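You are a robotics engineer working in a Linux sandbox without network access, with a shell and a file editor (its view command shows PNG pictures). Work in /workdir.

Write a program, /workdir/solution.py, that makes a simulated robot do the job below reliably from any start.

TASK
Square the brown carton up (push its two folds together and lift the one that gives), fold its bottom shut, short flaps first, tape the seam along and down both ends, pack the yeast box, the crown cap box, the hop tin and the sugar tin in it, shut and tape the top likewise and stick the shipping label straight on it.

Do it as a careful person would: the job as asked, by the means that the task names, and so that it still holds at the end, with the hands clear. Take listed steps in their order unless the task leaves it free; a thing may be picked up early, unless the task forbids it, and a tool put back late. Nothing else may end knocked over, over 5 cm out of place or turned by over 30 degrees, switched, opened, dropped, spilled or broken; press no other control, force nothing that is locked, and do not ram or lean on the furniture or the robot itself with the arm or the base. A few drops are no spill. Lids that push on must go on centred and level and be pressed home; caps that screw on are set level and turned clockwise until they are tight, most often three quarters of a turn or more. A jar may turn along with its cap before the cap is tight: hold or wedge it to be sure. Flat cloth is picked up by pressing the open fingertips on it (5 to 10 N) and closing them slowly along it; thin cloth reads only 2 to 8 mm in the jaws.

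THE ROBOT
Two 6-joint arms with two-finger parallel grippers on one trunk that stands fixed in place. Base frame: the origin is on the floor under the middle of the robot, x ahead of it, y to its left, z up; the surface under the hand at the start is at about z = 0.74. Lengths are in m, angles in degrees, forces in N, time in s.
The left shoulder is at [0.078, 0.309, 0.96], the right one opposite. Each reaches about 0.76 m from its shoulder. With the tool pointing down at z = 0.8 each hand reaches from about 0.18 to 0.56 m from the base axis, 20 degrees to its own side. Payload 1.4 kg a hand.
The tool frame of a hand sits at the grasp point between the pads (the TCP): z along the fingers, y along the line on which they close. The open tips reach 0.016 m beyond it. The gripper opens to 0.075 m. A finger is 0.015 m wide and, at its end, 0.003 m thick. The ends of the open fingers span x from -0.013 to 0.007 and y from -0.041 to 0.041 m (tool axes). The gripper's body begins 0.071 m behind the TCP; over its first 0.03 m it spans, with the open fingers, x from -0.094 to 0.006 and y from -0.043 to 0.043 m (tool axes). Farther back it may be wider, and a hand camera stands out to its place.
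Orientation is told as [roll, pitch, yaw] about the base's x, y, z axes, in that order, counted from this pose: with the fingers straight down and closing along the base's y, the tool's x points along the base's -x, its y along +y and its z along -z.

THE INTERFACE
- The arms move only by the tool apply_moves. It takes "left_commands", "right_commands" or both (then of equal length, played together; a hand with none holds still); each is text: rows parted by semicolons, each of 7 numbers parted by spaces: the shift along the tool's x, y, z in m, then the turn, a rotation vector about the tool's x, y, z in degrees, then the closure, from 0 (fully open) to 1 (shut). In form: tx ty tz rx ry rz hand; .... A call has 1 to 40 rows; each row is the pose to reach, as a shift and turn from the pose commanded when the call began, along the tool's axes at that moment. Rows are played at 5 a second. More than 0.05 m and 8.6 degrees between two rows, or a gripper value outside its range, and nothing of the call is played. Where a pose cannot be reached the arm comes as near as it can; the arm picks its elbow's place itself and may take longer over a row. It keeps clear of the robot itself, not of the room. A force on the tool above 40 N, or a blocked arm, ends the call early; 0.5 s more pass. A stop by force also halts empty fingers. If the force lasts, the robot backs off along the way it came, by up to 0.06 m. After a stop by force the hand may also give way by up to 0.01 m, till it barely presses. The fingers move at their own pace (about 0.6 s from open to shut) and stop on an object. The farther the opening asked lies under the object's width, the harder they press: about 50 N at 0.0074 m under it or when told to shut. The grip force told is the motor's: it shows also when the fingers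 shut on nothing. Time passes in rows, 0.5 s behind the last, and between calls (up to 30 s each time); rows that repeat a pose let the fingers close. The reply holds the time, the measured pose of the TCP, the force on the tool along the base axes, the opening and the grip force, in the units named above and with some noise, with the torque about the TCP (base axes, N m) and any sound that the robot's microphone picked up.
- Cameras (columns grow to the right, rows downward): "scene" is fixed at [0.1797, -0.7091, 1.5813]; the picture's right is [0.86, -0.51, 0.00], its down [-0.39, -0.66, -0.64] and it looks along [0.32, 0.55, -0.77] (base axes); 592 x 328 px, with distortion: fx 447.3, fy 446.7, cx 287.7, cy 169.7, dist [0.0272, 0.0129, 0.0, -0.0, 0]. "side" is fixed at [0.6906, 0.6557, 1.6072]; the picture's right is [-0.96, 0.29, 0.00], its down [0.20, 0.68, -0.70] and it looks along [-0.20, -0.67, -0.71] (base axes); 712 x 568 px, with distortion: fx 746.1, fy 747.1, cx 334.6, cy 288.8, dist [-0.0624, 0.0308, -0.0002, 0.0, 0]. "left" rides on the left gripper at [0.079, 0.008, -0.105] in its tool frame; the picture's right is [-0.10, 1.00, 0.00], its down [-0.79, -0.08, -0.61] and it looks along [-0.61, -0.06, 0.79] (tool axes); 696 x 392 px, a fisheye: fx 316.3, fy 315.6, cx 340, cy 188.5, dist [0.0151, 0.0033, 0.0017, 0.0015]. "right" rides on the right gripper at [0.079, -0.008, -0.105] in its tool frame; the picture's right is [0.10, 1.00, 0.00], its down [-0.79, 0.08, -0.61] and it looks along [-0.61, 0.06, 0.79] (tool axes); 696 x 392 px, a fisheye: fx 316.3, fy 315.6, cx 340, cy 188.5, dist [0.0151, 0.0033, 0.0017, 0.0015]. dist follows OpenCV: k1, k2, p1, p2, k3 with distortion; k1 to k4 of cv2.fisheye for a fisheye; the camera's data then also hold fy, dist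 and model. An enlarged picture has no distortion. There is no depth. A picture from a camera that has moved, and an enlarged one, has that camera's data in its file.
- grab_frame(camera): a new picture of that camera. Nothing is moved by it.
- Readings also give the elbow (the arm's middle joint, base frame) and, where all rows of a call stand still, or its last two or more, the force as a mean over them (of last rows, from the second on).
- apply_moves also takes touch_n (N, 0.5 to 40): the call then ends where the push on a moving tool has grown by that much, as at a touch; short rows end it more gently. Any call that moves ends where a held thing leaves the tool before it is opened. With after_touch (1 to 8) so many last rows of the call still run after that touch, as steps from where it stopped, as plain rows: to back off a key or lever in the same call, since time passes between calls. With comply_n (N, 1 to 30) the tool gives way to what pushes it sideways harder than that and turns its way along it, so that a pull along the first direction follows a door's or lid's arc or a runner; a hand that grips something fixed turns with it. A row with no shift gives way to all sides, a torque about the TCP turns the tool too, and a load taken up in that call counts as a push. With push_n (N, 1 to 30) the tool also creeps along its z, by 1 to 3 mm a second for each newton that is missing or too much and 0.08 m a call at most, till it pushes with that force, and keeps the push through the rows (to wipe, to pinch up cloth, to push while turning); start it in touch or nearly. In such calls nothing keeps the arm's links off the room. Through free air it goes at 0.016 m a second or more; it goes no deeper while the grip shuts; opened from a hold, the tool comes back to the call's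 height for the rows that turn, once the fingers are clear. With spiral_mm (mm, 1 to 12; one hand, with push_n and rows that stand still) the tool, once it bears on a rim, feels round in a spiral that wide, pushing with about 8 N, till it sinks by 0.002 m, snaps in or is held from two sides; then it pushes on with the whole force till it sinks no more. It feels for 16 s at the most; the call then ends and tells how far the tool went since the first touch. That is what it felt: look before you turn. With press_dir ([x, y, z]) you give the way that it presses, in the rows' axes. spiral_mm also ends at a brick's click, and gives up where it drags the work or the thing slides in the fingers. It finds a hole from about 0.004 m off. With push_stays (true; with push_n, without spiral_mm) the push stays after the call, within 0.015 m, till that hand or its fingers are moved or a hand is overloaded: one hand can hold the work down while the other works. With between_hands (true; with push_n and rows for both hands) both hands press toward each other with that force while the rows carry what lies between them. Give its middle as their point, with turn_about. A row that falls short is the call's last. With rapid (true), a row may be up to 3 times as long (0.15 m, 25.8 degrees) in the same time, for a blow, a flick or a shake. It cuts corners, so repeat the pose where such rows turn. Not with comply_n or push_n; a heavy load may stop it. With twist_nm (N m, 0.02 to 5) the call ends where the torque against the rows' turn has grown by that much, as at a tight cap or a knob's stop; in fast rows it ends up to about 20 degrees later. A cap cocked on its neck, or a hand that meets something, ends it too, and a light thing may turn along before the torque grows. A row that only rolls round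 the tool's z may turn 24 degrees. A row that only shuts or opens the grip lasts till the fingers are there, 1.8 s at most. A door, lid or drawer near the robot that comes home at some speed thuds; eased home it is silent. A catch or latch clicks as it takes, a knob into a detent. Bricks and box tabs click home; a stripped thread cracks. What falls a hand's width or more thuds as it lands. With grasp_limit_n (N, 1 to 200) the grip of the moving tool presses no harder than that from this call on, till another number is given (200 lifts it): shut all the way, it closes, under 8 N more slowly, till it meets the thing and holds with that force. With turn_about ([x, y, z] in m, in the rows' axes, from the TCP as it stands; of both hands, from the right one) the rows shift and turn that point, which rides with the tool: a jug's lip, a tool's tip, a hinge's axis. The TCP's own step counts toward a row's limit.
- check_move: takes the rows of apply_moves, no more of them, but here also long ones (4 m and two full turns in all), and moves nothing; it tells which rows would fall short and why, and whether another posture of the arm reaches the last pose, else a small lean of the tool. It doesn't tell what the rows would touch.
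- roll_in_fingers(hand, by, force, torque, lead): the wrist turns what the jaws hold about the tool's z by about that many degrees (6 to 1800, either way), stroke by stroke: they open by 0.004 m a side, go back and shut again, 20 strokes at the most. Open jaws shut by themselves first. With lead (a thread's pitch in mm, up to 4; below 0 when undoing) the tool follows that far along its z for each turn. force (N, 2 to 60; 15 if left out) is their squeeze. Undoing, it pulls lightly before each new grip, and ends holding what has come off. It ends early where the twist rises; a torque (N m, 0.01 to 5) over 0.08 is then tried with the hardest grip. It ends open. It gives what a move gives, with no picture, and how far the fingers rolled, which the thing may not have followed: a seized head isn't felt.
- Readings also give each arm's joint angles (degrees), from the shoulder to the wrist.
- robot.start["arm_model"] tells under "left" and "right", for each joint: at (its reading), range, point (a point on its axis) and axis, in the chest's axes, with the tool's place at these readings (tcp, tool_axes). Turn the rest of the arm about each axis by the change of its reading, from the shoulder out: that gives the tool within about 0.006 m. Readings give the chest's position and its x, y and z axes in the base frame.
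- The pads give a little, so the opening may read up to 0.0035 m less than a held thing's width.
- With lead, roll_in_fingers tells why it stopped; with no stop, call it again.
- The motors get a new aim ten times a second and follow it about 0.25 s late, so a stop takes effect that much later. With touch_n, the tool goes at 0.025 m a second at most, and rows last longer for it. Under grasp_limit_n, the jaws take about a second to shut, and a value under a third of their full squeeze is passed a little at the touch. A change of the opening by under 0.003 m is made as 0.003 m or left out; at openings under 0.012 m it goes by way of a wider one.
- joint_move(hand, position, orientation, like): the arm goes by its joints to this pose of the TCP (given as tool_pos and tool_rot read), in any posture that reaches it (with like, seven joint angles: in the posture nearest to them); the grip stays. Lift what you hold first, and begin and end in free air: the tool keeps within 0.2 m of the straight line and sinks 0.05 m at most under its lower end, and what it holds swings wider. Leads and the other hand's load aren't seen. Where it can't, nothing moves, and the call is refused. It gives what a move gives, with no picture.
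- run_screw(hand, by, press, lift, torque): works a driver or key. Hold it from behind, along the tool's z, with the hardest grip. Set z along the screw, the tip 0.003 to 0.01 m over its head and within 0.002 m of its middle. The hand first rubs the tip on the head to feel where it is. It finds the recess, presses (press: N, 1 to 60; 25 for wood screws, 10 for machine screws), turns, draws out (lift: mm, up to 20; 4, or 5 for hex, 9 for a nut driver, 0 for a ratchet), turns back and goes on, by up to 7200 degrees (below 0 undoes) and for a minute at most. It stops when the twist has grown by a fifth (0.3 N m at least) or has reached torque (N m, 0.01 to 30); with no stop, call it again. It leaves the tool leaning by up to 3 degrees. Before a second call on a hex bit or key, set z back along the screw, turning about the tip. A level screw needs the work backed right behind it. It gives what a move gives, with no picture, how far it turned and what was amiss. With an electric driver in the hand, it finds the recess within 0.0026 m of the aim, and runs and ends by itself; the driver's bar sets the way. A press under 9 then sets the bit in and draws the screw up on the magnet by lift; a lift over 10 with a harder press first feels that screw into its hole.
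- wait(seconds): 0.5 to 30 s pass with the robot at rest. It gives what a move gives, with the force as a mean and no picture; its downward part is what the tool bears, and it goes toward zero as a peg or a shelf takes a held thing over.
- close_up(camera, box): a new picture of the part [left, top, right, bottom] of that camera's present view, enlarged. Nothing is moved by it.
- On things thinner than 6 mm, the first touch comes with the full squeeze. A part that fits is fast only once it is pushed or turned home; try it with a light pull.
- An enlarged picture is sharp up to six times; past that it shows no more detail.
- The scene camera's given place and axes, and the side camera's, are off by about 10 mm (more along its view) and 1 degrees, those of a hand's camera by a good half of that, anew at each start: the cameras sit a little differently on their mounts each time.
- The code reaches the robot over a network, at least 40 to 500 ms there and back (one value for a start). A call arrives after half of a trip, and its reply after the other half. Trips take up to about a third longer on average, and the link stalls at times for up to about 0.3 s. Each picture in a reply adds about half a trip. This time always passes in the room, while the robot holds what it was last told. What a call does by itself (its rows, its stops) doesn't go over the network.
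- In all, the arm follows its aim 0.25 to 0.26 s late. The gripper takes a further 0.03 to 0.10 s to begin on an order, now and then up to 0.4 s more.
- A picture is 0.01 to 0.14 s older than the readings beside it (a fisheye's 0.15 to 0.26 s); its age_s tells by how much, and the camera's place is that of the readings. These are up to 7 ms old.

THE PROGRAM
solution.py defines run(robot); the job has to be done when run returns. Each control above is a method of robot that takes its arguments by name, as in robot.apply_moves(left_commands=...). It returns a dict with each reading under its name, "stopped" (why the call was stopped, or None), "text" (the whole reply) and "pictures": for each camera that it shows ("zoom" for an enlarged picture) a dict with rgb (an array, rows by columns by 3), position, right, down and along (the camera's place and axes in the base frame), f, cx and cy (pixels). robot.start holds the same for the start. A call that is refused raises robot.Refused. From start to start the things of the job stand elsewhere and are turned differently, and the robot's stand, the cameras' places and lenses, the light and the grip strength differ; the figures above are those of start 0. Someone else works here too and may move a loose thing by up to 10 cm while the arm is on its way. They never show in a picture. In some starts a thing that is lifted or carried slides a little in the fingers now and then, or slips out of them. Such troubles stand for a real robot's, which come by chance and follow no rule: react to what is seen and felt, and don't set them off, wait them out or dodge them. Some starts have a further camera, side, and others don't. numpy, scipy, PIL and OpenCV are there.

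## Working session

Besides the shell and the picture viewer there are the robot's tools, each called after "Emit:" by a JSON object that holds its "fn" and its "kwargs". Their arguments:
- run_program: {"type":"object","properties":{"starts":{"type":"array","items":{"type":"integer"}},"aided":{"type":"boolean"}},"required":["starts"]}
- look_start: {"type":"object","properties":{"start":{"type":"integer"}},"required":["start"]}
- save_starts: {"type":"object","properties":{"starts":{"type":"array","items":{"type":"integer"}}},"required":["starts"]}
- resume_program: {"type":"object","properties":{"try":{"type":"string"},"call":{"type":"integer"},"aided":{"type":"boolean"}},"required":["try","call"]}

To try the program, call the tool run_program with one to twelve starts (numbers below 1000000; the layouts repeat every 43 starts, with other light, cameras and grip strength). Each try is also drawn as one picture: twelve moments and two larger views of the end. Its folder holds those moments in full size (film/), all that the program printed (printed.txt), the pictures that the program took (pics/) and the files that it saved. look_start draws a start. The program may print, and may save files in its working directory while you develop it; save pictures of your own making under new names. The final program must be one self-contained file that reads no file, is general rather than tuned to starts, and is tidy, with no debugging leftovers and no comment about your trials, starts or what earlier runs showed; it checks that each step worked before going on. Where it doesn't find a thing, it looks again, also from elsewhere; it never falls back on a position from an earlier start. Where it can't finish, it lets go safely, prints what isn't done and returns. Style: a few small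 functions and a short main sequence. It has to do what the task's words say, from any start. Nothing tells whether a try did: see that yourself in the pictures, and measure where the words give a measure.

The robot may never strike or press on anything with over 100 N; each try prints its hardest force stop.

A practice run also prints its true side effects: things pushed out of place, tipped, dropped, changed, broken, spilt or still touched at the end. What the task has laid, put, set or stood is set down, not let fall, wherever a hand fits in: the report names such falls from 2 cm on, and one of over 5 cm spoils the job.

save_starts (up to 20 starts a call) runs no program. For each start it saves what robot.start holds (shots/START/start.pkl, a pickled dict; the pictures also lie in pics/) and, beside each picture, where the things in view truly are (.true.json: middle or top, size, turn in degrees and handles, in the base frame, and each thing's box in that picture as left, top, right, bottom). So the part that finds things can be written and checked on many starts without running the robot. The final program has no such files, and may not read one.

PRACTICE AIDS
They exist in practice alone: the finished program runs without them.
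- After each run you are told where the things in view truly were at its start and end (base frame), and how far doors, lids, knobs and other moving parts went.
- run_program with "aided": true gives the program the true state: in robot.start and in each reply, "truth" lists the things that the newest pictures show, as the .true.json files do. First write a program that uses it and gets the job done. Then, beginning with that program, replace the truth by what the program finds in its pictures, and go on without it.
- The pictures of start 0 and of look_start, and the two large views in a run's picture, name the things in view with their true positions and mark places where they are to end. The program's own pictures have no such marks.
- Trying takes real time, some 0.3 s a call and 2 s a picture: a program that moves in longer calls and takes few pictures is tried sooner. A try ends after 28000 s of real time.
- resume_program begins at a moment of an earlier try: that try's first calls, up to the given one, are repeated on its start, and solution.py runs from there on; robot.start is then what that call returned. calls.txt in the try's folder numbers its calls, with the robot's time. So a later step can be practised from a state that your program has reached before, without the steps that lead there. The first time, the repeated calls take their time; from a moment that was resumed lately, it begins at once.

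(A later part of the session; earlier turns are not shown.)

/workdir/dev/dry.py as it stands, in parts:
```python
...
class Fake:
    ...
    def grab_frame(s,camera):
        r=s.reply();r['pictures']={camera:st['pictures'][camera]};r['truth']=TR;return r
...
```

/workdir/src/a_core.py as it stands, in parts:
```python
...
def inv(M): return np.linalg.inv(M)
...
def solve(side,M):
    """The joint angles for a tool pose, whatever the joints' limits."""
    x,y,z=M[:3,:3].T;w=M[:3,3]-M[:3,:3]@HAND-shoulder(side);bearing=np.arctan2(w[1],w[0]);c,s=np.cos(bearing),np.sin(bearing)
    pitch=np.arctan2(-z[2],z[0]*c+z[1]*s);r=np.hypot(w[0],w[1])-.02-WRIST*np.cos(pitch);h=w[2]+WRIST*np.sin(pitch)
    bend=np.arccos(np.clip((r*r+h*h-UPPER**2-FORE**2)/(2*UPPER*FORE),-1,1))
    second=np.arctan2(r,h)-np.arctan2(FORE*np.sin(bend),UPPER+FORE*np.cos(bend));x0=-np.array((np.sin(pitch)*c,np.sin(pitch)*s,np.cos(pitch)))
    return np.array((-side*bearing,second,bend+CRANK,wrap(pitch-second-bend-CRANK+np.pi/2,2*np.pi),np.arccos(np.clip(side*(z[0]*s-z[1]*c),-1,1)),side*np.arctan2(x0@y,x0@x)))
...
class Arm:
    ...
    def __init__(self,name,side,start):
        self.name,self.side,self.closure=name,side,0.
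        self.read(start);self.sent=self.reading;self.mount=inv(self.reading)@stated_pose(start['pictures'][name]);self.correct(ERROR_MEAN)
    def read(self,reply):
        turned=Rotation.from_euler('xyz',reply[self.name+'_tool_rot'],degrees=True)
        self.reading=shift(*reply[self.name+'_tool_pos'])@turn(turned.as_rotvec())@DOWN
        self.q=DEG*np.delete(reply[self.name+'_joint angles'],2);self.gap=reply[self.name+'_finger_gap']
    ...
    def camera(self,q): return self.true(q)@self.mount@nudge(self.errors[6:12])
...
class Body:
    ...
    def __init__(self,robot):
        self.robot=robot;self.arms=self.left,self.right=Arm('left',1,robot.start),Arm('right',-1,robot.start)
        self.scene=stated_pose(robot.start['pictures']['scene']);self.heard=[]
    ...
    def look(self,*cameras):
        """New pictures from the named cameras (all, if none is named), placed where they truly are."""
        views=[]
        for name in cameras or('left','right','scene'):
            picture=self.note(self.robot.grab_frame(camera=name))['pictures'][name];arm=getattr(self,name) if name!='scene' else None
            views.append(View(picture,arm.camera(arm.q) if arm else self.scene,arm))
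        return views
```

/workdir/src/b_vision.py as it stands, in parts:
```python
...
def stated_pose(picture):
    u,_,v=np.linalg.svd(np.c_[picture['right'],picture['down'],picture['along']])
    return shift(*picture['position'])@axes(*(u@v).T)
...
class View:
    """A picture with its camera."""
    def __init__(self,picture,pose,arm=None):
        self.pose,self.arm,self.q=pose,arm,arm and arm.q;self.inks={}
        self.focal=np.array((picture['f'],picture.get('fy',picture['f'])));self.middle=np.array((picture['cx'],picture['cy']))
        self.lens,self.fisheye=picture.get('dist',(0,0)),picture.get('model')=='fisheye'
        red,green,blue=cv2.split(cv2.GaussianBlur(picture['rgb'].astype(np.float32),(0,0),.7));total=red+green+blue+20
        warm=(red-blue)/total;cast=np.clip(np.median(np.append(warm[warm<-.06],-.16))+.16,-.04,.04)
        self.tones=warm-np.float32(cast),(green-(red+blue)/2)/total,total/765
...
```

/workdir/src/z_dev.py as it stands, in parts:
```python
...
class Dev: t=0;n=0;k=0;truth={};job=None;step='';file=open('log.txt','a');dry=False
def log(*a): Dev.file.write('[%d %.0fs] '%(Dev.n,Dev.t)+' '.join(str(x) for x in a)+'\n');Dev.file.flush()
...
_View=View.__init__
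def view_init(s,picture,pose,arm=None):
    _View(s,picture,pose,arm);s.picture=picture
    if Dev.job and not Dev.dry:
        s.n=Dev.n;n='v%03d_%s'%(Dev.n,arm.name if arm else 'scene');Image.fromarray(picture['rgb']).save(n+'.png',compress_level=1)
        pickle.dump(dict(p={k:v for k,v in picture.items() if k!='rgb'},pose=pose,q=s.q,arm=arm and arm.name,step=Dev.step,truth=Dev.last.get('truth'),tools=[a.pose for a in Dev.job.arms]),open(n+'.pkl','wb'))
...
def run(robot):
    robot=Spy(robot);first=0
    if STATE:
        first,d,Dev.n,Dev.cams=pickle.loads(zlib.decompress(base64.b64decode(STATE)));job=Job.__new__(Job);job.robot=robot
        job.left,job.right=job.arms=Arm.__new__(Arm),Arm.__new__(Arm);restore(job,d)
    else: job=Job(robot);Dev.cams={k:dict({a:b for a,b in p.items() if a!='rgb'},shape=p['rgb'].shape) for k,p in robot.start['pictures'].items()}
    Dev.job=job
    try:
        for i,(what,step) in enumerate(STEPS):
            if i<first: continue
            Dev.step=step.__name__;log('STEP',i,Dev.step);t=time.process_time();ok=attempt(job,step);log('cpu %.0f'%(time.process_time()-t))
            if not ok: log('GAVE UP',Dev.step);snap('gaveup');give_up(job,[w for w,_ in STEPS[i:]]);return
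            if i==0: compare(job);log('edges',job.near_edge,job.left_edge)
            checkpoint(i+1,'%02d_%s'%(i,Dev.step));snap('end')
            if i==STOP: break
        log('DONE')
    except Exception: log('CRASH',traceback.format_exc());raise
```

Emit:
{"fn": "run_program", "kwargs": {"starts": [12,0,28,36,35,7], "aided": true}}

```text
start 12: the program crashed; ended at 3 s after 2 calls; force stops 0; side effects: none; picture: runs/061_start12/film.png
truly, at the start (base frame, m): brown carton middle [0.48, 0.075, 0.742], turned -90.0 degrees; yeast box middle [0.378, 0.305, 0.755], turned -171.0 degrees; brown carton inside top [0.435, 0.075, 0.828], turned -90.0 degrees; crown cap box middle [0.385, 0.469, 0.76], turned -155.0 degrees; hop tin middle [0.682, 0.282, 0.76], turned -85.0 degrees; sugar tin middle [0.568, 0.294, 0.759], turned 86.0 degrees; shipping label middle [0.665, -0.28, 0.815], turned -90.0 degrees; brown carton back bottom flap middle [0.386, -0.095, 0.752], turned to 0.0 degrees (shut 90.0, open 0.0); brown carton right bottom flap middle [0.39, -0.13, 0.745], turned to -0.0 degrees (shut 90.0, open 0.0); brown carton front bottom flap middle [0.386, 0.075, 0.742], turned to 0.0 degrees (shut 90.0, open 0.0); brown carton left bottom flap middle [0.39, 0.11, 0.749], turned to 0.0 degrees (shut 90.0, open 0.0); brown carton back wall middle [0.48, -0.095, 0.752], turned to 178.0 degrees (shut 90.0, open 0.0); brown carton left wall middle [0.48, 0.11, 0.749], turned to 2.0 degrees (shut 90.0, open 0.0); brown carton right wall middle [0.48, -0.13, 0.745], turned to 2.0 degrees (shut 90.0, open 0.0); brown carton back top flap middle [0.574, -0.095, 0.752], turned to 0.0 degrees (shut 90.0, open 0.0); brown carton left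 top flap middle [0.57, 0.11, 0.749], turned to 0.0 degrees (shut 90.0, open 0.0)
truly, at the end (base frame, m): brown carton middle [0.48, 0.075, 0.742], turned -90.0 degrees; yeast box middle [0.378, 0.305, 0.755], turned -171.0 degrees; brown carton inside top [0.435, 0.075, 0.828], turned -90.0 degrees; crown cap box middle [0.385, 0.469, 0.76], turned -155.0 degrees; hop tin middle [0.682, 0.282, 0.76], turned -85.0 degrees; sugar tin middle [0.568, 0.294, 0.759], turned 86.0 degrees; shipping label middle [0.665, -0.28, 0.815], turned -90.0 degrees; brown carton right bottom flap middle [0.39, -0.13, 0.745], turned to -0.0 degrees (shut 90.0, open 0.0); brown carton left bottom flap middle [0.39, 0.11, 0.749], turned to 0.0 degrees (shut 90.0, open 0.0); brown carton back bottom flap middle [0.386, -0.095, 0.752], turned to 0.0 degrees (shut 90.0, open 0.0); red tape gun middle [0.499, -0.398, 0.769], turned 5.0 degrees; brown carton front bottom flap middle [0.386, 0.075, 0.742], turned to 0.0 degrees (shut 90.0, open 0.0); brown carton right wall middle [0.48, -0.13, 0.745], turned to 2.0 degrees (shut 90.0, open 0.0); brown carton left wall middle [0.48, 0.11, 0.749], turned to 2.0 degrees (shut 90.0, open 0.0); brown carton back wall middle [0.48, -0.095, 0.752], turned to 178.0 degrees (shut 90.0, open 0.0); spacer tube middle [0.43, -0.645, 0.805], turned -90.0 degrees
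truly, parts that move: brown carton back bottom flap turns from 90 (shut) to 0 (open) degrees: 0 at the start, 0 to 0 on the way, 0 at the end; brown carton right bottom flap turns from 90 (shut) to 0 (open) degrees: -0 at the start, -0 to -0 on the way, -0 at the end; brown carton front bottom flap turns from 90 (shut) to 0 (open) degrees: 0 at the start, 0 to 0 on the way, 0 at the end; brown carton left bottom flap turns from 90 (shut) to 0 (open) degrees: 0 at the start, 0 to 0 on the way, 0 at the end; brown carton back wall turns from 90 (shut) to 0 (open) degrees: 178 at the start, 178 to 178 on the way, 178 at the end; brown carton left wall turns from 90 (shut) to 0 (open) degrees: 2 at the start, 2 to 2 on the way, 2 at the end; brown carton right wall turns from 90 (shut) to 0 (open) degrees: 2 at the start, 2 to 2 on the way, 2 at the end; brown carton back top flap turns from 90 (shut) to 0 (open) degrees: 0 at the start, 0 to 0 on the way, 0 at the end
Traceback (most recent call last):
  File "solution.py", line 463, in run
    Dev.step=step.__name__;log('STEP',i,Dev.step);t=time.process_time();ok=attempt(job,step);log('cpu %.0f'%(time.process_time()-t))
                                                                           ~~~~~~~^^^^^^^^^^
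  File "solution.py", line 387, in attempt
    try: step(job);return True
         ~~~~^^^^^
  File "solution.py", line 374, in survey
    job.go({arm:(mirrored(arm,*posture),0) for arm in job.arms},hold=1);views+=job.look('left','right')
                                                                               ~~~~~~~~^^^^^^^^^^^^^^^^
  File "solution.py", line 161, in look
    picture=self.note(self.robot.grab_frame(camera=name))['pictures'][name];arm=getattr(self,name) if name!='scene' else None
                      ~~~~~~~~~~~~~~~~~~~~~^^^^^^^^^^^^^
  File "solution.py", line 402, in call
    r=getattr(s.robot,name)(**kw);Dev.n+=1;Dev.t=r['time_s'];Dev.last=r
                                                 ~^^^^^^^^^^
KeyError: 'time_s'

start 0: the program crashed; ended at 2 s after 2 calls; force stops 0; side effects: none; picture: runs/061_start0/film.png
truly, at the start (base frame, m): brown carton middle [0.428, -0.136, 0.742], turned -75.0 degrees; yeast box middle [0.403, 0.096, 0.755], turned 109.0 degrees; brown carton inside top [0.385, -0.147, 0.828], turned -75.0 degrees; crown cap box middle [0.374, 0.231, 0.76], turned 2.0 degrees; hop tin middle [0.513, 0.078, 0.76], turned -151.0 degrees; sugar tin middle [0.54, 0.176, 0.759], turned 166.0 degrees; shipping label middle [0.676, -0.417, 0.815], turned -71.0 degrees; brown carton left bottom flap middle [0.332, -0.125, 0.749], turned to 0.0 degrees (shut 90.0, open 0.0); brown carton front bottom flap middle [0.337, -0.16, 0.742], turned to 0.0 degrees (shut 90.0, open 0.0); brown carton left wall middle [0.419, -0.102, 0.749], turned to 2.0 degrees (shut 90.0, open 0.0); brown carton back bottom flap middle [0.38, -0.324, 0.752], turned to 0.0 degrees (shut 90.0, open 0.0); brown carton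 right bottom flap middle [0.393, -0.357, 0.745], turned to -0.0 degrees (shut 90.0, open 0.0); brown carton back wall middle [0.471, -0.3, 0.752], turned to 178.0 degrees (shut 90.0, open 0.0); brown carton left top flap middle [0.506, -0.079, 0.749], turned to 0.0 degrees (shut 90.0, open 0.0); brown carton front top flap middle [0.519, -0.112, 0.742], turned to 0.0 degrees (shut 90.0, open 0.0); brown carton back top flap middle [0.562, -0.276, 0.752], turned to 0.0 degrees (shut 90.0, open 0.0)
truly, at the end (base frame, m): brown carton middle [0.428, -0.136, 0.742], turned -75.0 degrees; yeast box middle [0.403, 0.096, 0.755], turned 109.0 degrees; brown carton inside top [0.385, -0.147, 0.828], turned -75.0 degrees; crown cap box middle [0.374, 0.231, 0.76], turned 2.0 degrees; hop tin middle [0.513, 0.078, 0.76], turned -151.0 degrees; sugar tin middle [0.54, 0.176, 0.759], turned 166.0 degrees; shipping label middle [0.676, -0.417, 0.815], turned -71.0 degrees; brown carton back bottom flap middle [0.38, -0.324, 0.752], turned to 0.0 degrees (shut 90.0, open 0.0); brown carton right bottom flap middle [0.393, -0.357, 0.745], turned to -0.0 degrees (shut 90.0, open 0.0); brown carton front bottom flap middle [0.337, -0.16, 0.742], turned to 0.0 degrees (shut 90.0, open 0.0); brown carton left bottom flap middle [0.332, -0.125, 0.749], turned to 0.0 degrees (shut 90.0, open 0.0); brown carton back wall middle [0.471, -0.3, 0.752], turned to 178.0 degrees (shut 90.0, open 0.0); brown carton left wall middle [0.419, -0.102, 0.749], turned to 2.0 degrees (shut 90.0, open 0.0); brown carton back top flap middle [0.562, -0.276, 0.752], turned to 0.0 degrees (shut 90.0, open 0.0); brown carton front top flap middle [0.519, -0.112, 0.742], turned to 0.0 degrees (shut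 90.0, open 0.0); red tape gun middle [0.399, -0.598, 0.769], turned 5.0 degrees
truly, parts that move: brown carton left bottom flap turns from 90 (shut) to 0 (open) degrees: 0 at the start, 0 to 0 on the way, 0 at the end; brown carton front bottom flap turns from 90 (shut) to 0 (open) degrees: 0 at the start, 0 to 0 on the way, 0 at the end; brown carton left wall turns from 90 (shut) to 0 (open) degrees: 2 at the start, 2 to 2 on the way, 2 at the end; brown carton back bottom flap turns from 90 (shut) to 0 (open) degrees: 0 at the start, 0 to 0 on the way, 0 at the end; brown carton right bottom flap turns from 90 (shut) to 0 (open) degrees: -0 at the start, -0 to -0 on the way, -0 at the end; brown carton back wall turns from 90 (shut) to 0 (open) degrees: 178 at the start, 178 to 178 on the way, 178 at the end; brown carton left top flap turns from 90 (shut) to 0 (open) degrees: 0 at the start, 0 to 0 on the way, 0 at the end; brown carton front top flap turns from 90 (shut) to 0 (open) degrees: 0 at the start, 0 to 0 on the way, 0 at the end
Traceback (most recent call last):
  File "solution.py", line 463, in run
    Dev.step=step.__name__;log('STEP',i,Dev.step);t=time.process_time();ok=attempt(job,step);log('cpu %.0f'%(time.process_time()-t))
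                                                                           ~~~~~~~^^^^^^^^^^
  File "solution.py", line 387, in attempt
    try: step(job);return True
         ~~~~^^^^^
  File "solution.py", line 374, in survey
    job.go({arm:(mirrored(arm,*posture),0) for arm in job.arms},hold=1);views+=job.look('left','right')
                                                                               ~~~~~~~~^^^^^^^^^^^^^^^^
  File "solution.py", line 161, in look
    picture=self.note(self.robot.grab_frame(camera=name))['pictures'][name];arm=getattr(self,name) if name!='scene' else None
                      ~~~~~~~~~~~~~~~~~~~~~^^^^^^^^^^^^^
  File "solution.py", line 402, in call
    r=getattr(s.robot,name)(**kw);Dev.n+=1;Dev.t=r['time_s'];Dev.last=r
                                                 ~^^^^^^^^^^
KeyError: 'time_s'

start 28: the program crashed; ended at 2 s after 2 calls; force stops 0; side effects: none; picture: runs/061_start28/film.png
truly, at the start (base frame, m): brown carton middle [0.497, -0.087, 0.742], turned -100.0 degrees; yeast box middle [0.725, 0.022, 0.755], turned -97.0 degrees; brown carton inside top [0.453, -0.079, 0.828], turned -100.0 degrees; crown cap box middle [0.435, 0.313, 0.76], turned 45.0 degrees; hop tin middle [0.461, 0.122, 0.76], turned -89.0 degrees; sugar tin middle [0.575, 0.268, 0.759], turned 26.0 degrees; shipping label middle [0.671, -0.38, 0.815], turned -112.0 degrees; brown carton left bottom flap middle [0.415, -0.037, 0.749], turned to 0.0 degrees (shut 90.0, open 0.0); brown carton back bottom flap middle [0.374, -0.238, 0.752], turned to 0.0 degrees (shut 90.0, open 0.0); brown carton front bottom flap middle [0.405, -0.071, 0.742], turned to 0.0 degrees (shut 90.0, open 0.0); brown carton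 right bottom flap middle [0.372, -0.273, 0.745], turned to -0.0 degrees (shut 90.0, open 0.0); brown carton left wall middle [0.504, -0.053, 0.749], turned to 2.0 degrees (shut 90.0, open 0.0); brown carton back wall middle [0.467, -0.255, 0.752], turned to 178.0 degrees (shut 90.0, open 0.0); brown carton right wall middle [0.46, -0.289, 0.745], turned to 2.0 degrees (shut 90.0, open 0.0); brown carton back top flap middle [0.559, -0.272, 0.752], turned to 0.0 degrees (shut 90.0, open 0.0); brown carton left top flap middle [0.592, -0.069, 0.749], turned to 0.0 degrees (shut 90.0, open 0.0)
truly, at the end (base frame, m): brown carton middle [0.497, -0.087, 0.742], turned -100.0 degrees; yeast box middle [0.725, 0.022, 0.755], turned -97.0 degrees; brown carton inside top [0.453, -0.079, 0.828], turned -100.0 degrees; crown cap box middle [0.435, 0.313, 0.76], turned 45.0 degrees; hop tin middle [0.461, 0.122, 0.76], turned -89.0 degrees; sugar tin middle [0.575, 0.268, 0.759], turned 26.0 degrees; shipping label middle [0.671, -0.38, 0.815], turned -112.0 degrees; brown carton right bottom flap middle [0.372, -0.273, 0.745], turned to -0.0 degrees (shut 90.0, open 0.0); brown carton back bottom flap middle [0.374, -0.238, 0.752], turned to 0.0 degrees (shut 90.0, open 0.0); brown carton right wall middle [0.46, -0.289, 0.745], turned to 2.0 degrees (shut 90.0, open 0.0); brown carton back wall middle [0.467, -0.255, 0.752], turned to 178.0 degrees (shut 90.0, open 0.0); brown carton front bottom flap middle [0.405, -0.071, 0.742], turned to 0.0 degrees (shut 90.0, open 0.0); brown carton right top flap middle [0.549, -0.305, 0.745], turned to -0.0 degrees (shut 90.0, open 0.0); brown carton back top flap middle [0.559, -0.272, 0.752], turned to 0.0 degrees (shut 90.0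, open 0.0); brown carton left bottom flap middle [0.415, -0.037, 0.749], turned to 0.0 degrees (shut 90.0, open 0.0); brown carton left wall middle [0.504, -0.053, 0.749], turned to 2.0 degrees (shut 90.0, open 0.0)
truly, parts that move: brown carton left bottom flap turns from 90 (shut) to 0 (open) degrees: 0 at the start, 0 to 0 on the way, 0 at the end; brown carton back bottom flap turns from 90 (shut) to 0 (open) degrees: 0 at the start, 0 to 0 on the way, 0 at the end; brown carton front bottom flap turns from 90 (shut) to 0 (open) degrees: 0 at the start, 0 to 0 on the way, 0 at the end; brown carton right bottom flap turns from 90 (shut) to 0 (open) degrees: -0 at the start, -0 to -0 on the way, -0 at the end; brown carton left wall turns from 90 (shut) to 0 (open) degrees: 2 at the start, 2 to 2 on the way, 2 at the end; brown carton back wall turns from 90 (shut) to 0 (open) degrees: 178 at the start, 178 to 178 on the way, 178 at the end; brown carton right wall turns from 90 (shut) to 0 (open) degrees: 2 at the start, 2 to 2 on the way, 2 at the end; brown carton back top flap turns from 90 (shut) to 0 (open) degrees: 0 at the start, 0 to 0 on the way, 0 at the end
Traceback (most recent call last):
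  File "solution.py", line 463, in run
    Dev.step=step.__name__;log('STEP',i,Dev.step);t=time.process_time();ok=attempt(job,step);log('cpu %.0f'%(time.process_time()-t))
                                                                           ~~~~~~~^^^^^^^^^^
  File "solution.py", line 387, in attempt
    try: step(job);return True
         ~~~~^^^^^
  File "solution.py", line 374, in survey
    job.go({arm:(mirrored(arm,*posture),0) for arm in job.arms},hold=1);views+=job.look('left','right')
                                                                               ~~~~~~~~^^^^^^^^^^^^^^^^
  File "solution.py", line 161, in look
    picture=self.note(self.robot.grab_frame(camera=name))['pictures'][name];arm=getattr(self,name) if name!='scene' else None
                      ~~~~~~~~~~~~~~~~~~~~~^^^^^^^^^^^^^
  File "solution.py", line 402, in call
    r=getattr(s.robot,name)(**kw);Dev.n+=1;Dev.t=r['time_s'];Dev.last=r
                                                 ~^^^^^^^^^^
KeyError: 'time_s'

start 36: the program crashed; ended at 2 s after 2 calls; force stops 0; side effects: none; picture: runs/061_start36/film.png
truly, at the start (base frame, m): brown carton middle [0.389, -0.219, 0.742], turned -84.0 degrees; yeast box middle [0.342, 0.071, 0.755], turned 82.0 degrees; brown carton inside top [0.345, -0.224, 0.828], turned -84.0 degrees; crown cap box middle [0.504, -0.005, 0.76], turned 68.0 degrees; hop tin middle [0.629, -0.077, 0.76], turned 76.0 degrees; sugar tin middle [0.487, 0.22, 0.759], turned 14.0 degrees; shipping label middle [0.615, -0.48, 0.815], turned -90.0 degrees; brown carton left wall middle [0.385, -0.184, 0.749], turned to 2.0 degrees (shut 90.0, open 0.0); brown carton front bottom flap middle [0.296, -0.23, 0.742], turned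 to 0.0 degrees (shut 90.0, open 0.0); brown carton left bottom flap middle [0.296, -0.194, 0.749], turned to 0.0 degrees (shut 90.0, open 0.0); brown carton back wall middle [0.408, -0.388, 0.752], turned to 178.0 degrees (shut 90.0, open 0.0); brown carton back bottom flap middle [0.314, -0.398, 0.752], turned to 0.0 degrees (shut 90.0, open 0.0); brown carton front top flap middle [0.482, -0.209, 0.742], turned to 0.0 degrees (shut 90.0, open 0.0); brown carton left top flap middle [0.474, -0.175, 0.749], turned to 0.0 degrees (shut 90.0, open 0.0); brown carton right wall middle [0.411, -0.423, 0.745], turned to 2.0 degrees (shut 90.0, open 0.0); brown carton back top flap middle [0.501, -0.378, 0.752], turned to 0.0 degrees (shut 90.0, open 0.0)
truly, at the end (base frame, m): brown carton middle [0.389, -0.219, 0.742], turned -84.0 degrees; yeast box middle [0.342, 0.071, 0.755], turned 82.0 degrees; brown carton inside top [0.345, -0.224, 0.828], turned -84.0 degrees; crown cap box middle [0.504, -0.005, 0.76], turned 68.0 degrees; hop tin middle [0.629, -0.077, 0.76], turned 76.0 degrees; sugar tin middle [0.487, 0.22, 0.759], turned 14.0 degrees; shipping label middle [0.615, -0.48, 0.815], turned -90.0 degrees; brown carton front bottom flap middle [0.296, -0.23, 0.742], turned to 0.0 degrees (shut 90.0, open 0.0); brown carton back bottom flap middle [0.314, -0.398, 0.752], turned to 0.0 degrees (shut 90.0, open 0.0); brown carton left bottom flap middle [0.296, -0.194, 0.749], turned to 0.0 degrees (shut 90.0, open 0.0); brown carton right bottom flap middle [0.322, -0.433, 0.745], turned to -0.0 degrees (shut 90.0, open 0.0); brown carton back wall middle [0.408, -0.388, 0.752], turned to 178.0 degrees (shut 90.0, open 0.0); brown carton left wall middle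 [0.385, -0.184, 0.749], turned to 2.0 degrees (shut 90.0, open 0.0); brown carton right wall middle [0.411, -0.423, 0.745], turned to 2.0 degrees (shut 90.0, open 0.0); brown carton front top flap middle [0.482, -0.209, 0.742], turned to 0.0 degrees (shut 90.0, open 0.0); brown carton left top flap middle [0.474, -0.175, 0.749], turned to 0.0 degrees (shut 90.0, open 0.0)
truly, parts that move: brown carton left wall turns from 90 (shut) to 0 (open) degrees: 2 at the start, 2 to 2 on the way, 2 at the end; brown carton front bottom flap turns from 90 (shut) to 0 (open) degrees: 0 at the start, 0 to 0 on the way, 0 at the end; brown carton left bottom flap turns from 90 (shut) to 0 (open) degrees: 0 at the start, 0 to 0 on the way, 0 at the end; brown carton back wall turns from 90 (shut) to 0 (open) degrees: 178 at the start, 178 to 178 on the way, 178 at the end; brown carton back bottom flap turns from 90 (shut) to 0 (open) degrees: 0 at the start, 0 to 0 on the way, 0 at the end; brown carton front top flap turns from 90 (shut) to 0 (open) degrees: 0 at the start, 0 to 0 on the way, 0 at the end; brown carton left top flap turns from 90 (shut) to 0 (open) degrees: 0 at the start, 0 to 0 on the way, 0 at the end; brown carton right wall turns from 90 (shut) to 0 (open) degrees: 2 at the start, 2 to 2 on the way, 2 at the end
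Traceback (most recent call last):
  File "solution.py", line 463, in run
    Dev.step=step.__name__;log('STEP',i,Dev.step);t=time.process_time();ok=attempt(job,step);log('cpu %.0f'%(time.process_time()-t))
                                                                           ~~~~~~~^^^^^^^^^^
  File "solution.py", line 387, in attempt
    try: step(job);return True
         ~~~~^^^^^
  File "solution.py", line 374, in survey
    job.go({arm:(mirrored(arm,*posture),0) for arm in job.arms},hold=1);views+=job.look('left','right')
                                                                               ~~~~~~~~^^^^^^^^^^^^^^^^
  File "solution.py", line 161, in look
    picture=self.note(self.robot.grab_frame(camera=name))['pictures'][name];arm=getattr(self,name) if name!='scene' else None
                      ~~~~~~~~~~~~~~~~~~~~~^^^^^^^^^^^^^
  File "solution.py", line 402, in call
    r=getattr(s.robot,name)(**kw);Dev.n+=1;Dev.t=r['time_s'];Dev.last=r
                                                 ~^^^^^^^^^^
KeyError: 'time_s'

start 35: the program crashed; ended at 3 s after 2 calls; force stops 0; side effects: none; picture: runs/061_start35/film.png
truly, at the start (base frame, m): brown carton middle [0.51, -0.013, 0.742], turned -83.0 degrees; yeast box middle [0.55, 0.319, 0.755], turned 87.0 degrees; brown carton inside top [0.466, -0.018, 0.828], turned -83.0 degrees; crown cap box middle [0.364, 0.33, 0.76], turned 66.0 degrees; hop tin middle [0.675, 0.014, 0.76], turned -61.0 degrees; sugar tin middle [0.479, 0.215, 0.759], turned -100.0 degrees; shipping label middle [0.682, -0.348, 0.815], turned -102.0 degrees; brown carton back bottom flap middle [0.437, -0.193, 0.752], turned to 0.0 degrees (shut 90.0, open 0.0); brown carton front bottom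 flap middle [0.417, -0.024, 0.742], turned to 0.0 degrees (shut 90.0, open 0.0); brown carton left bottom flap middle [0.417, 0.011, 0.749], turned to 0.0 degrees (shut 90.0, open 0.0); brown carton back wall middle [0.53, -0.182, 0.752], turned to 178.0 degrees (shut 90.0, open 0.0); brown carton left wall middle [0.506, 0.022, 0.749], turned to 2.0 degrees (shut 90.0, open 0.0); brown carton back top flap middle [0.623, -0.171, 0.752], turned to 0.0 degrees (shut 90.0, open 0.0); brown carton front top flap middle [0.604, -0.002, 0.742], turned to 0.0 degrees (shut 90.0, open 0.0); brown carton left top flap middle [0.596, 0.032, 0.749], turned to 0.0 degrees (shut 90.0, open 0.0)
truly, at the end (base frame, m): brown carton middle [0.51, -0.013, 0.742], turned -83.0 degrees; yeast box middle [0.55, 0.319, 0.755], turned 87.0 degrees; brown carton inside top [0.466, -0.018, 0.828], turned -83.0 degrees; crown cap box middle [0.364, 0.33, 0.76], turned 66.0 degrees; hop tin middle [0.675, 0.014, 0.76], turned -61.0 degrees; sugar tin middle [0.479, 0.215, 0.759], turned -100.0 degrees; shipping label middle [0.682, -0.348, 0.815], turned -102.0 degrees; brown carton back bottom flap middle [0.437, -0.193, 0.752], turned to 0.0 degrees (shut 90.0, open 0.0); brown carton right bottom flap middle [0.445, -0.227, 0.745], turned to -0.0 degrees (shut 90.0, open 0.0); brown carton back wall middle [0.53, -0.182, 0.752], turned to 178.0 degrees (shut 90.0, open 0.0); red tape gun middle [0.499, -0.498, 0.769], turned 5.0 degrees; brown carton front bottom flap middle [0.417, -0.024, 0.742], turned to 0.0 degrees (shut 90.0, open 0.0); brown carton left bottom flap middle [0.417, 0.011, 0.749], turned to 0.0 degrees (shut 90.0, open 0.0); brown carton left wall middle [0.506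, 0.022, 0.749], turned to 2.0 degrees (shut 90.0, open 0.0); brown carton back top flap middle [0.623, -0.171, 0.752], turned to 0.0 degrees (shut 90.0, open 0.0)
truly, parts that move: brown carton back bottom flap turns from 90 (shut) to 0 (open) degrees: 0 at the start, 0 to 0 on the way, 0 at the end; brown carton front bottom flap turns from 90 (shut) to 0 (open) degrees: 0 at the start, 0 to 0 on the way, 0 at the end; brown carton left bottom flap turns from 90 (shut) to 0 (open) degrees: 0 at the start, 0 to 0 on the way, 0 at the end; brown carton back wall turns from 90 (shut) to 0 (open) degrees: 178 at the start, 178 to 178 on the way, 178 at the end; brown carton left wall turns from 90 (shut) to 0 (open) degrees: 2 at the start, 2 to 2 on the way, 2 at the end; brown carton back top flap turns from 90 (shut) to 0 (open) degrees: 0 at the start, 0 to 0 on the way, 0 at the end; brown carton front top flap turns from 90 (shut) to 0 (open) degrees: 0 at the start, 0 to 0 on the way, 0 at the end; brown carton left top flap turns from 90 (shut) to 0 (open) degrees: 0 at the start, 0 to 0 on the way, 0 at the end
Traceback (most recent call last):
  File "solution.py", line 463, in run
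    Dev.step=step.__name__;log('STEP',i,Dev.step);t=time.process_time();ok=attempt(job,step);log('cpu %.0f'%(time.process_time()-t))
                                                                           ~~~~~~~^^^^^^^^^^
  File "solution.py", line 387, in attempt
    try: step(job);return True
         ~~~~^^^^^
  File "solution.py", line 374, in survey
    job.go({arm:(mirrored(arm,*posture),0) for arm in job.arms},hold=1);views+=job.look('left','right')
                                                                               ~~~~~~~~^^^^^^^^^^^^^^^^
  File "solution.py", line 161, in look
    picture=self.note(self.robot.grab_frame(camera=name))['pictures'][name];arm=getattr(self,name) if name!='scene' else None
                      ~~~~~~~~~~~~~~~~~~~~~^^^^^^^^^^^^^
  File "solution.py", line 402, in call
    r=getattr(s.robot,name)(**kw);Dev.n+=1;Dev.t=r['time_s'];Dev.last=r
                                                 ~^^^^^^^^^^
KeyError: 'time_s'

start 7: the program crashed; ended at 3 s after 2 calls; force stops 0; side effects: none; picture: runs/061_start7/film.png
truly, at the start (base frame, m): yeast box middle [0.444, 0.225, 0.755], turned 130.0 degrees; brown carton inside top [0.424, 0.022, 0.828], turned -97.0 degrees; crown cap box middle [0.27, 0.264, 0.76], turned 101.0 degrees; hop tin middle [0.486, 0.321, 0.76], turned -80.0 degrees; sugar tin middle [0.589, 0.198, 0.759], turned 114.0 degrees; shipping label middle [0.677, -0.335, 0.815], turned -55.0 degrees; brown carton back bottom flap middle [0.355, -0.141, 0.752], turned to 0.0 degrees (shut 90.0, open 0.0); brown carton front bottom flap middle [0.375, 0.028, 0.742], turned to 0.0 degrees (shut 90.0, open 0.0); brown carton left bottom flap middle [0.383, 0.062, 0.749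], turned to 0.0 degrees (shut 90.0, open 0.0); brown carton right bottom flap middle [0.355, -0.176, 0.745], turned to -0.0 degrees (shut 90.0, open 0.0); brown carton back wall middle [0.448, -0.152, 0.752], turned to 178.0 degrees (shut 90.0, open 0.0); brown carton left wall middle [0.472, 0.052, 0.749], turned to 2.0 degrees (shut 90.0, open 0.0); brown carton right wall middle [0.444, -0.187, 0.745], turned to 2.0 degrees (shut 90.0, open 0.0); brown carton back top flap middle [0.541, -0.163, 0.752], turned to 0.0 degrees (shut 90.0, open 0.0); brown carton front top flap middle [0.561, 0.006, 0.742], turned to 0.0 degrees (shut 90.0, open 0.0); brown carton left top flap middle [0.562, 0.041, 0.749], turned to 0.0 degrees (shut 90.0, open 0.0)
truly, at the end (base frame, m): yeast box middle [0.444, 0.225, 0.755], turned 130.0 degrees; brown carton inside top [0.424, 0.022, 0.828], turned -97.0 degrees; crown cap box middle [0.27, 0.264, 0.76], turned 101.0 degrees; hop tin middle [0.486, 0.321, 0.76], turned -80.0 degrees; sugar tin middle [0.589, 0.198, 0.759], turned 114.0 degrees; shipping label middle [0.677, -0.335, 0.815], turned -55.0 degrees; brown carton right bottom flap middle [0.355, -0.176, 0.745], turned to -0.0 degrees (shut 90.0, open 0.0); brown carton back bottom flap middle [0.355, -0.141, 0.752], turned to 0.0 degrees (shut 90.0, open 0.0); red tape gun middle [0.399, -0.448, 0.769], turned 5.0 degrees; brown carton right wall middle [0.444, -0.187, 0.745], turned to 2.0 degrees (shut 90.0, open 0.0); brown carton back wall middle [0.448, -0.152, 0.752], turned to 178.0 degrees (shut 90.0, open 0.0); brown carton left bottom flap middle [0.383, 0.062, 0.749], turned to 0.0 degrees (shut 90.0, open 0.0); brown carton right top flap middle [0.533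, -0.197, 0.745], turned to -0.0 degrees (shut 90.0, open 0.0); brown carton back top flap middle [0.541, -0.163, 0.752], turned to 0.0 degrees (shut 90.0, open 0.0); brown carton front bottom flap middle [0.375, 0.028, 0.742], turned to 0.0 degrees (shut 90.0, open 0.0); brown carton left wall middle [0.472, 0.052, 0.749], turned to 2.0 degrees (shut 90.0, open 0.0)
truly, parts that move: brown carton back bottom flap turns from 90 (shut) to 0 (open) degrees: 0 at the start, 0 to 0 on the way, 0 at the end; brown carton front bottom flap turns from 90 (shut) to 0 (open) degrees: 0 at the start, 0 to 0 on the way, 0 at the end; brown carton left bottom flap turns from 90 (shut) to 0 (open) degrees: 0 at the start, 0 to 0 on the way, 0 at the end; brown carton right bottom flap turns from 90 (shut) to 0 (open) degrees: -0 at the start, -0 to -0 on the way, -0 at the end; brown carton back wall turns from 90 (shut) to 0 (open) degrees: 178 at the start, 178 to 178 on the way, 178 at the end; brown carton left wall turns from 90 (shut) to 0 (open) degrees: 2 at the start, 2 to 2 on the way, 2 at the end; brown carton right wall turns from 90 (shut) to 0 (open) degrees: 2 at the start, 2 to 2 on the way, 2 at the end; brown carton back top flap turns from 90 (shut) to 0 (open) degrees: 0 at the start, 0 to 0 on the way, 0 at the end
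Traceback (most recent call last):
  File "solution.py", line 463, in run
    Dev.step=step.__name__;log('STEP',i,Dev.step);t=time.process_time();ok=attempt(job,step);log('cpu %.0f'%(time.process_time()-t))
                                                                           ~~~~~~~^^^^^^^^^^
  File "solution.py", line 387, in attempt
    try: step(job);return True
         ~~~~^^^^^
  File "solution.py", line 374, in survey
    job.go({arm:(mirrored(arm,*posture),0) for arm in job.arms},hold=1);views+=job.look('left','right')
                                                                               ~~~~~~~~^^^^^^^^^^^^^^^^
  File "solution.py", line 161, in look
    picture=self.note(self.robot.grab_frame(camera=name))['pictures'][name];arm=getattr(self,name) if name!='scene' else None
                      ~~~~~~~~~~~~~~~~~~~~~^^^^^^^^^^^^^
  File "solution.py", line 402, in call
    r=getattr(s.robot,name)(**kw);Dev.n+=1;Dev.t=r['time_s'];Dev.last=r
                                                 ~^^^^^^^^^^
KeyError: 'time_s'
```

```bash
cd /workdir; python3 - <<'E'
s=open('src/a_core.py').read()
old=s[s.index("        views=[]\n        for name in cameras"):]
new='''        views=[]
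        for name in cameras or('left','right','scene'):
            picture=self.robot.grab_frame(camera=name)['pictures'][name];arm={'left':self.left,'right':self.right}.get(name)
            q=arm and solve(arm.side,stated_pose(picture)@inv(arm.mount));views.append(View(picture,arm.camera(q) if arm else self.scene,arm,q))
        return views
'''
s=s.replace(old,new);open('src/a_core.py','w').write(s)
s=open('src/b_vision.py').read()
s=s.replace("def __init__(self,picture,pose,arm=None):\n        self.pose,self.arm,self.q=pose,arm,arm and arm.q;","def __init__(self,picture,pose,arm=None,q=None):\n        self.pose,self.arm,self.q=pose,arm,q;")
open('src/b_vision.py','w').write(s)
s=open('src/z_dev.py').read()
s=s.replace("Dev.n+=1;Dev.t=r['time_s'];Dev.last=r","Dev.n+=1;Dev.t=r.get('time_s',Dev.t);Dev.last=r").replace("def view_init(s,picture,pose,arm=None):\n    _View(s,picture,pose,arm)","def view_init(s,picture,pose,arm=None,q=None):\n    _View(s,picture,pose,arm,q)")
s=s.replace("except Exception: log('CRASH',traceback.format_exc());raise","except Exception:\n        log('CRASH',traceback.format_exc())\n        if Dev.dry: raise")
open('src/z_dev.py','w').write(s)
E
cat start0/pics/000_left.json; cd dev; for f in e26 e29 e30 e14 e15 ; do echo "#### $f"; cat $f.py; done
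```

```text
{"position": [0.1991, 0.4435, 1.062], "right": [0.0936, 0.9954, 0.0192], "down": [0.7894, -0.086, 0.6079], "along": [0.6067, -0.0418, -0.7938], "f": 316.3, "cx": 340.0, "cy": 188.5, "fy": 315.6, "dist": [0.0151, 0.0033, 0.0017, 0.0015], "model": "fisheye", "age_s": 0.252}#### e26
def run(robot):
    B=begin(robot,STATE);L,R=B.L,B.R;SHOW[:]=[];H=.1055
    F=square(boxlong(.392,.037,89),90)
    jobs=[(h,hinge(F,-90*h.side,-.085,H-.002),F[:3,:3]@leaning(36*h.side,0,180*(h is L)),35) for h in(L,R)]
    B.go({h:shifted(on_flap(Hg,M,-20),(0,h.side*.1,.06)) for h,Hg,M,e in jobs})
    fold(jobs,-20);unfold(jobs,-15);rest(L,R);snap('side')
    checkpoint('a');SHOW[:]=['yeast box','crown cap box','hop tin','sugar tin']
    park(L,'hop tin',(.54,.42),-45)
    for n,slot,th,off,push in(('yeast box',(.045,.034),5,-.022,0),('crown cap box',(.043,-.034),5,-.02,0),('hop tin',(-.035,.034),-15,0,.022),('sugar tin',(-.033,-.034),-15,0,.022)):
        F=square(boxlong(.392,.037,89),90);pack(L,n,F,slot,th,off,push)
    checkpoint('b');SHOW[:]=[]
    F=square(boxlong(.392,.037,89),90)
    jobs=[(h,hinge(F,90+90*h.side,.127,.0995),F[:3,:3]@leaning(32*h.side,0,180*(h is L)),e) for h,e in((L,110),(R,148))]
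    fold(jobs,-20);unfold(jobs);rest(L,R);snap('side');boxlong(.392,.037,89)
    checkpoint('c')
#### e29
def run(robot):
    B=begin(robot,STATE);L,R=B.L,B.R;H=.1055;SHOW[:]=['yeast box','crown cap box','hop tin','sugar tin']
    park(L,'hop tin',(.52,.42),-45)
    for n,y,floor in(('yeast box',.033,.007),('crown cap box',-.033,.007),('hop tin',.033,.037),('sugar tin',-.033,.047)):
        F=square(boxlong(.392,.037,89),90);pack(L,n,F,y,floor)
    checkpoint('a')
    F=square(boxlong(.383,.036,85),90)
    jobs=[(h,hinge(F,90+90*h.side,.122,.0995),lambda a,h=h:F[:3,:3]@leaning(h.side*np.interp(a,(100,150),(32,22)),0,180*(h is L)),152) for h in(L,R)]
    fold(jobs,-16,4.5);B.took(robot.wait(seconds=8));unfold(jobs,45);rest(L,R);snap('side');SHOW[:]=[]
    F=square(boxlong(.383,.036,85),90)
    turn_box(F,T((.44,.03,.74),rot('z',167)),.168,.002,.098);rest(L,R)
    F=square(boxlong(.43,.03,165),165);snap('side')
    checkpoint('b')
    jobs=[(L,hinge(F,90,.087,H-.002,.05),lambda a:F[:3,:3]@leaning(30,-25,180),90),(R,hinge(F,-90,.087,H-.002,0),lambda a:F[:3,:3]@leaning(15,38,180),90)]
    fold(jobs,-30,7);B.took(robot.wait(seconds=8));zoom('side',at(F,(0,0,.1)),.2);unfold(jobs,20);rest(L,R);snap('side');boxlong(.43,.03,165)
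    checkpoint('c')
#### e30
def run(robot):
    B=begin(robot,STATE);L,R=B.L,B.R;H=.1055;SHOW[:]=[]
    F=square(boxlong(.415,.028,164),165)
    jobs=[(L,hinge(F,90,.087,H-.002,0),lambda a:F[:3,:3]@leaning(20,-32,180),86),(R,hinge(F,-90,.087,H-.002,0),lambda a:F[:3,:3]@leaning(15,35,180),86)]
    log([[round(ease(h,[on_flap(Hg,M(a),a)])) for a in(-40,0,90)] for h,Hg,M,e in jobs])
    fold(jobs,-22,7);B.took(robot.wait(seconds=8));unfold(jobs,20);rest(L,R);snap('side')
    G=gunframe(.291,-.371,62);take_gun(G)
    F=square(boxlong(.415,.028,164),165)
    tape(F,H,G);lay_gun(G);rest(R)
    F=square(boxlong(.415,.028,164),165)
    B.go({L:[(F@tip((.14,-.03,H+.06),leaning(30,-10,180)),0)]},hold=1);snap('left');rest(L);snap('side')
    checkpoint('c')
#### e14
def gun(p,phi,psi=0):
    c,s=np.cos(np.radians(phi)),np.sin(np.radians(phi))
    return T(p,rot('z',psi)@np.array([(0,-c,-s),(0,-s,c),(-1,0,0)]).T)
GRIP=T((-.19,.029,-.006),rot('y',-35)@R0)
def run(robot):
    B=begin(robot,STATE);L,R=B.L,B.R;SHOW[:]=['red tape gun']
    G0=T((.499,-.398,.769),rot('z',5))@T((.141,-.046,0),np.eye(3));H=G0@GRIP
    B.go({L:[shifted(L.cmd,(0,.1,.06)),T((.3,.35,1.0),R0)],R:[shifted(R.cmd,(0,-.1,.06)),(T((.56,-.40,.87),rot('y',-37)@R0),0)]},hold=1)
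    hzoom(R,at(G0,(-.06,.03,0)),.16)
    B.go({R:[(shifted(H,(0,0,.1)),.2),(shifted(H,(0,0,.03)),.2)]})
    B.go({R:H},v=.08,hold=1);snap('right')
    B.go({R:(None,1)},hold=3)
    B.go({R:shifted(H,(0,0,.12))},v=.08,hold=3);snap('right');snap('side')
    checkpoint('a')
    B.go({R:[gun((.55,-.3,.88),50,70)@GRIP,gun((.56,-.25,.9),65,90)@GRIP]},hold=2);snap('right');zoom('side',(.52,-.25,.97),.17);zoom('scene',(.52,-.25,.97),.2)
    checkpoint('b')
#### e15
GRIP=T((-.19,.029,-.006),rot('y',-35)@R0)
def run(robot):
    B=begin(robot,STATE);L,R=B.L,B.R;SHOW[:]=['red tape gun','brown carton'];HS=((L,-1),(R,1))
    G=T((.405,-.274,.769),rot('z',58))
    B.go({R:[carrying(R,shifted(G,(0,0,z)),GRIP) for z in(.1,.03)]},hold=2);log((G@GRIP)[:3,3],apart(R.pose,shifted(G,(0,0,.03))@GRIP));snap('right')
    B.go({R:[carrying(R,G,GRIP),G@GRIP]},v=.05,hold=1)
    B.go({R:[(None,.3),(None,.3),shifted(G@GRIP,(0,0,.1)),T((.3,-.25,1.04),rot('y',-25)@R0)]});snap('right')
    turn_box(boxframe()@spin(90),T((.43,.03,.74),rot('z',165)),.255)
    F=square(boxframe()@spin(90),165)
    checkpoint('a')
    def P(h,sg,a,f=0,r=.066):
        c,s=np.cos(np.radians(a)),np.sin(np.radians(a));n=np.array((0,sg*c,s));k=np.clip(a/90,0,1)
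        M=F@tip(np.array((.06-(h is R)*.07*np.clip((a-45)/45,0,1),sg*(.087-r*s),.187+r*c))+.006*n,leaning(35,-25*(1-k),180) if h is L else leaning(15,40,180),(0,0,.012))
        return loaded(h,M,-f*F[:3,:3]@n) if f else M
    log([[round(ease(h,[P(h,sg,a)])) for a in(-20,0,45,90)] for h,sg in HS])
    B.go({h:[(P(h,sg,-25,r=.11),1),P(h,sg,-18)] for h,sg in HS})
    for A in((0,10,20),(30,45,60),(75,90)):
        B.go({h:[P(h,sg,a,np.clip(a/4,0,7)) for a in A] for h,sg in HS},v=.06,hold=2);t=truth(snap('side'))
    M=F@tip((.07,0,.189),leaning(35,0,180))
    B.go({L:[(loaded(L,M,(0,0,-9)),.55),loaded(L,M,(0,0,-16))]},v=.03,hold=2);snap('side')
    B.go({R:[P(R,1,70),P(R,1,45),P(R,1,10,r=.1)]});snap('side');snap('left')
    checkpoint('b')
```

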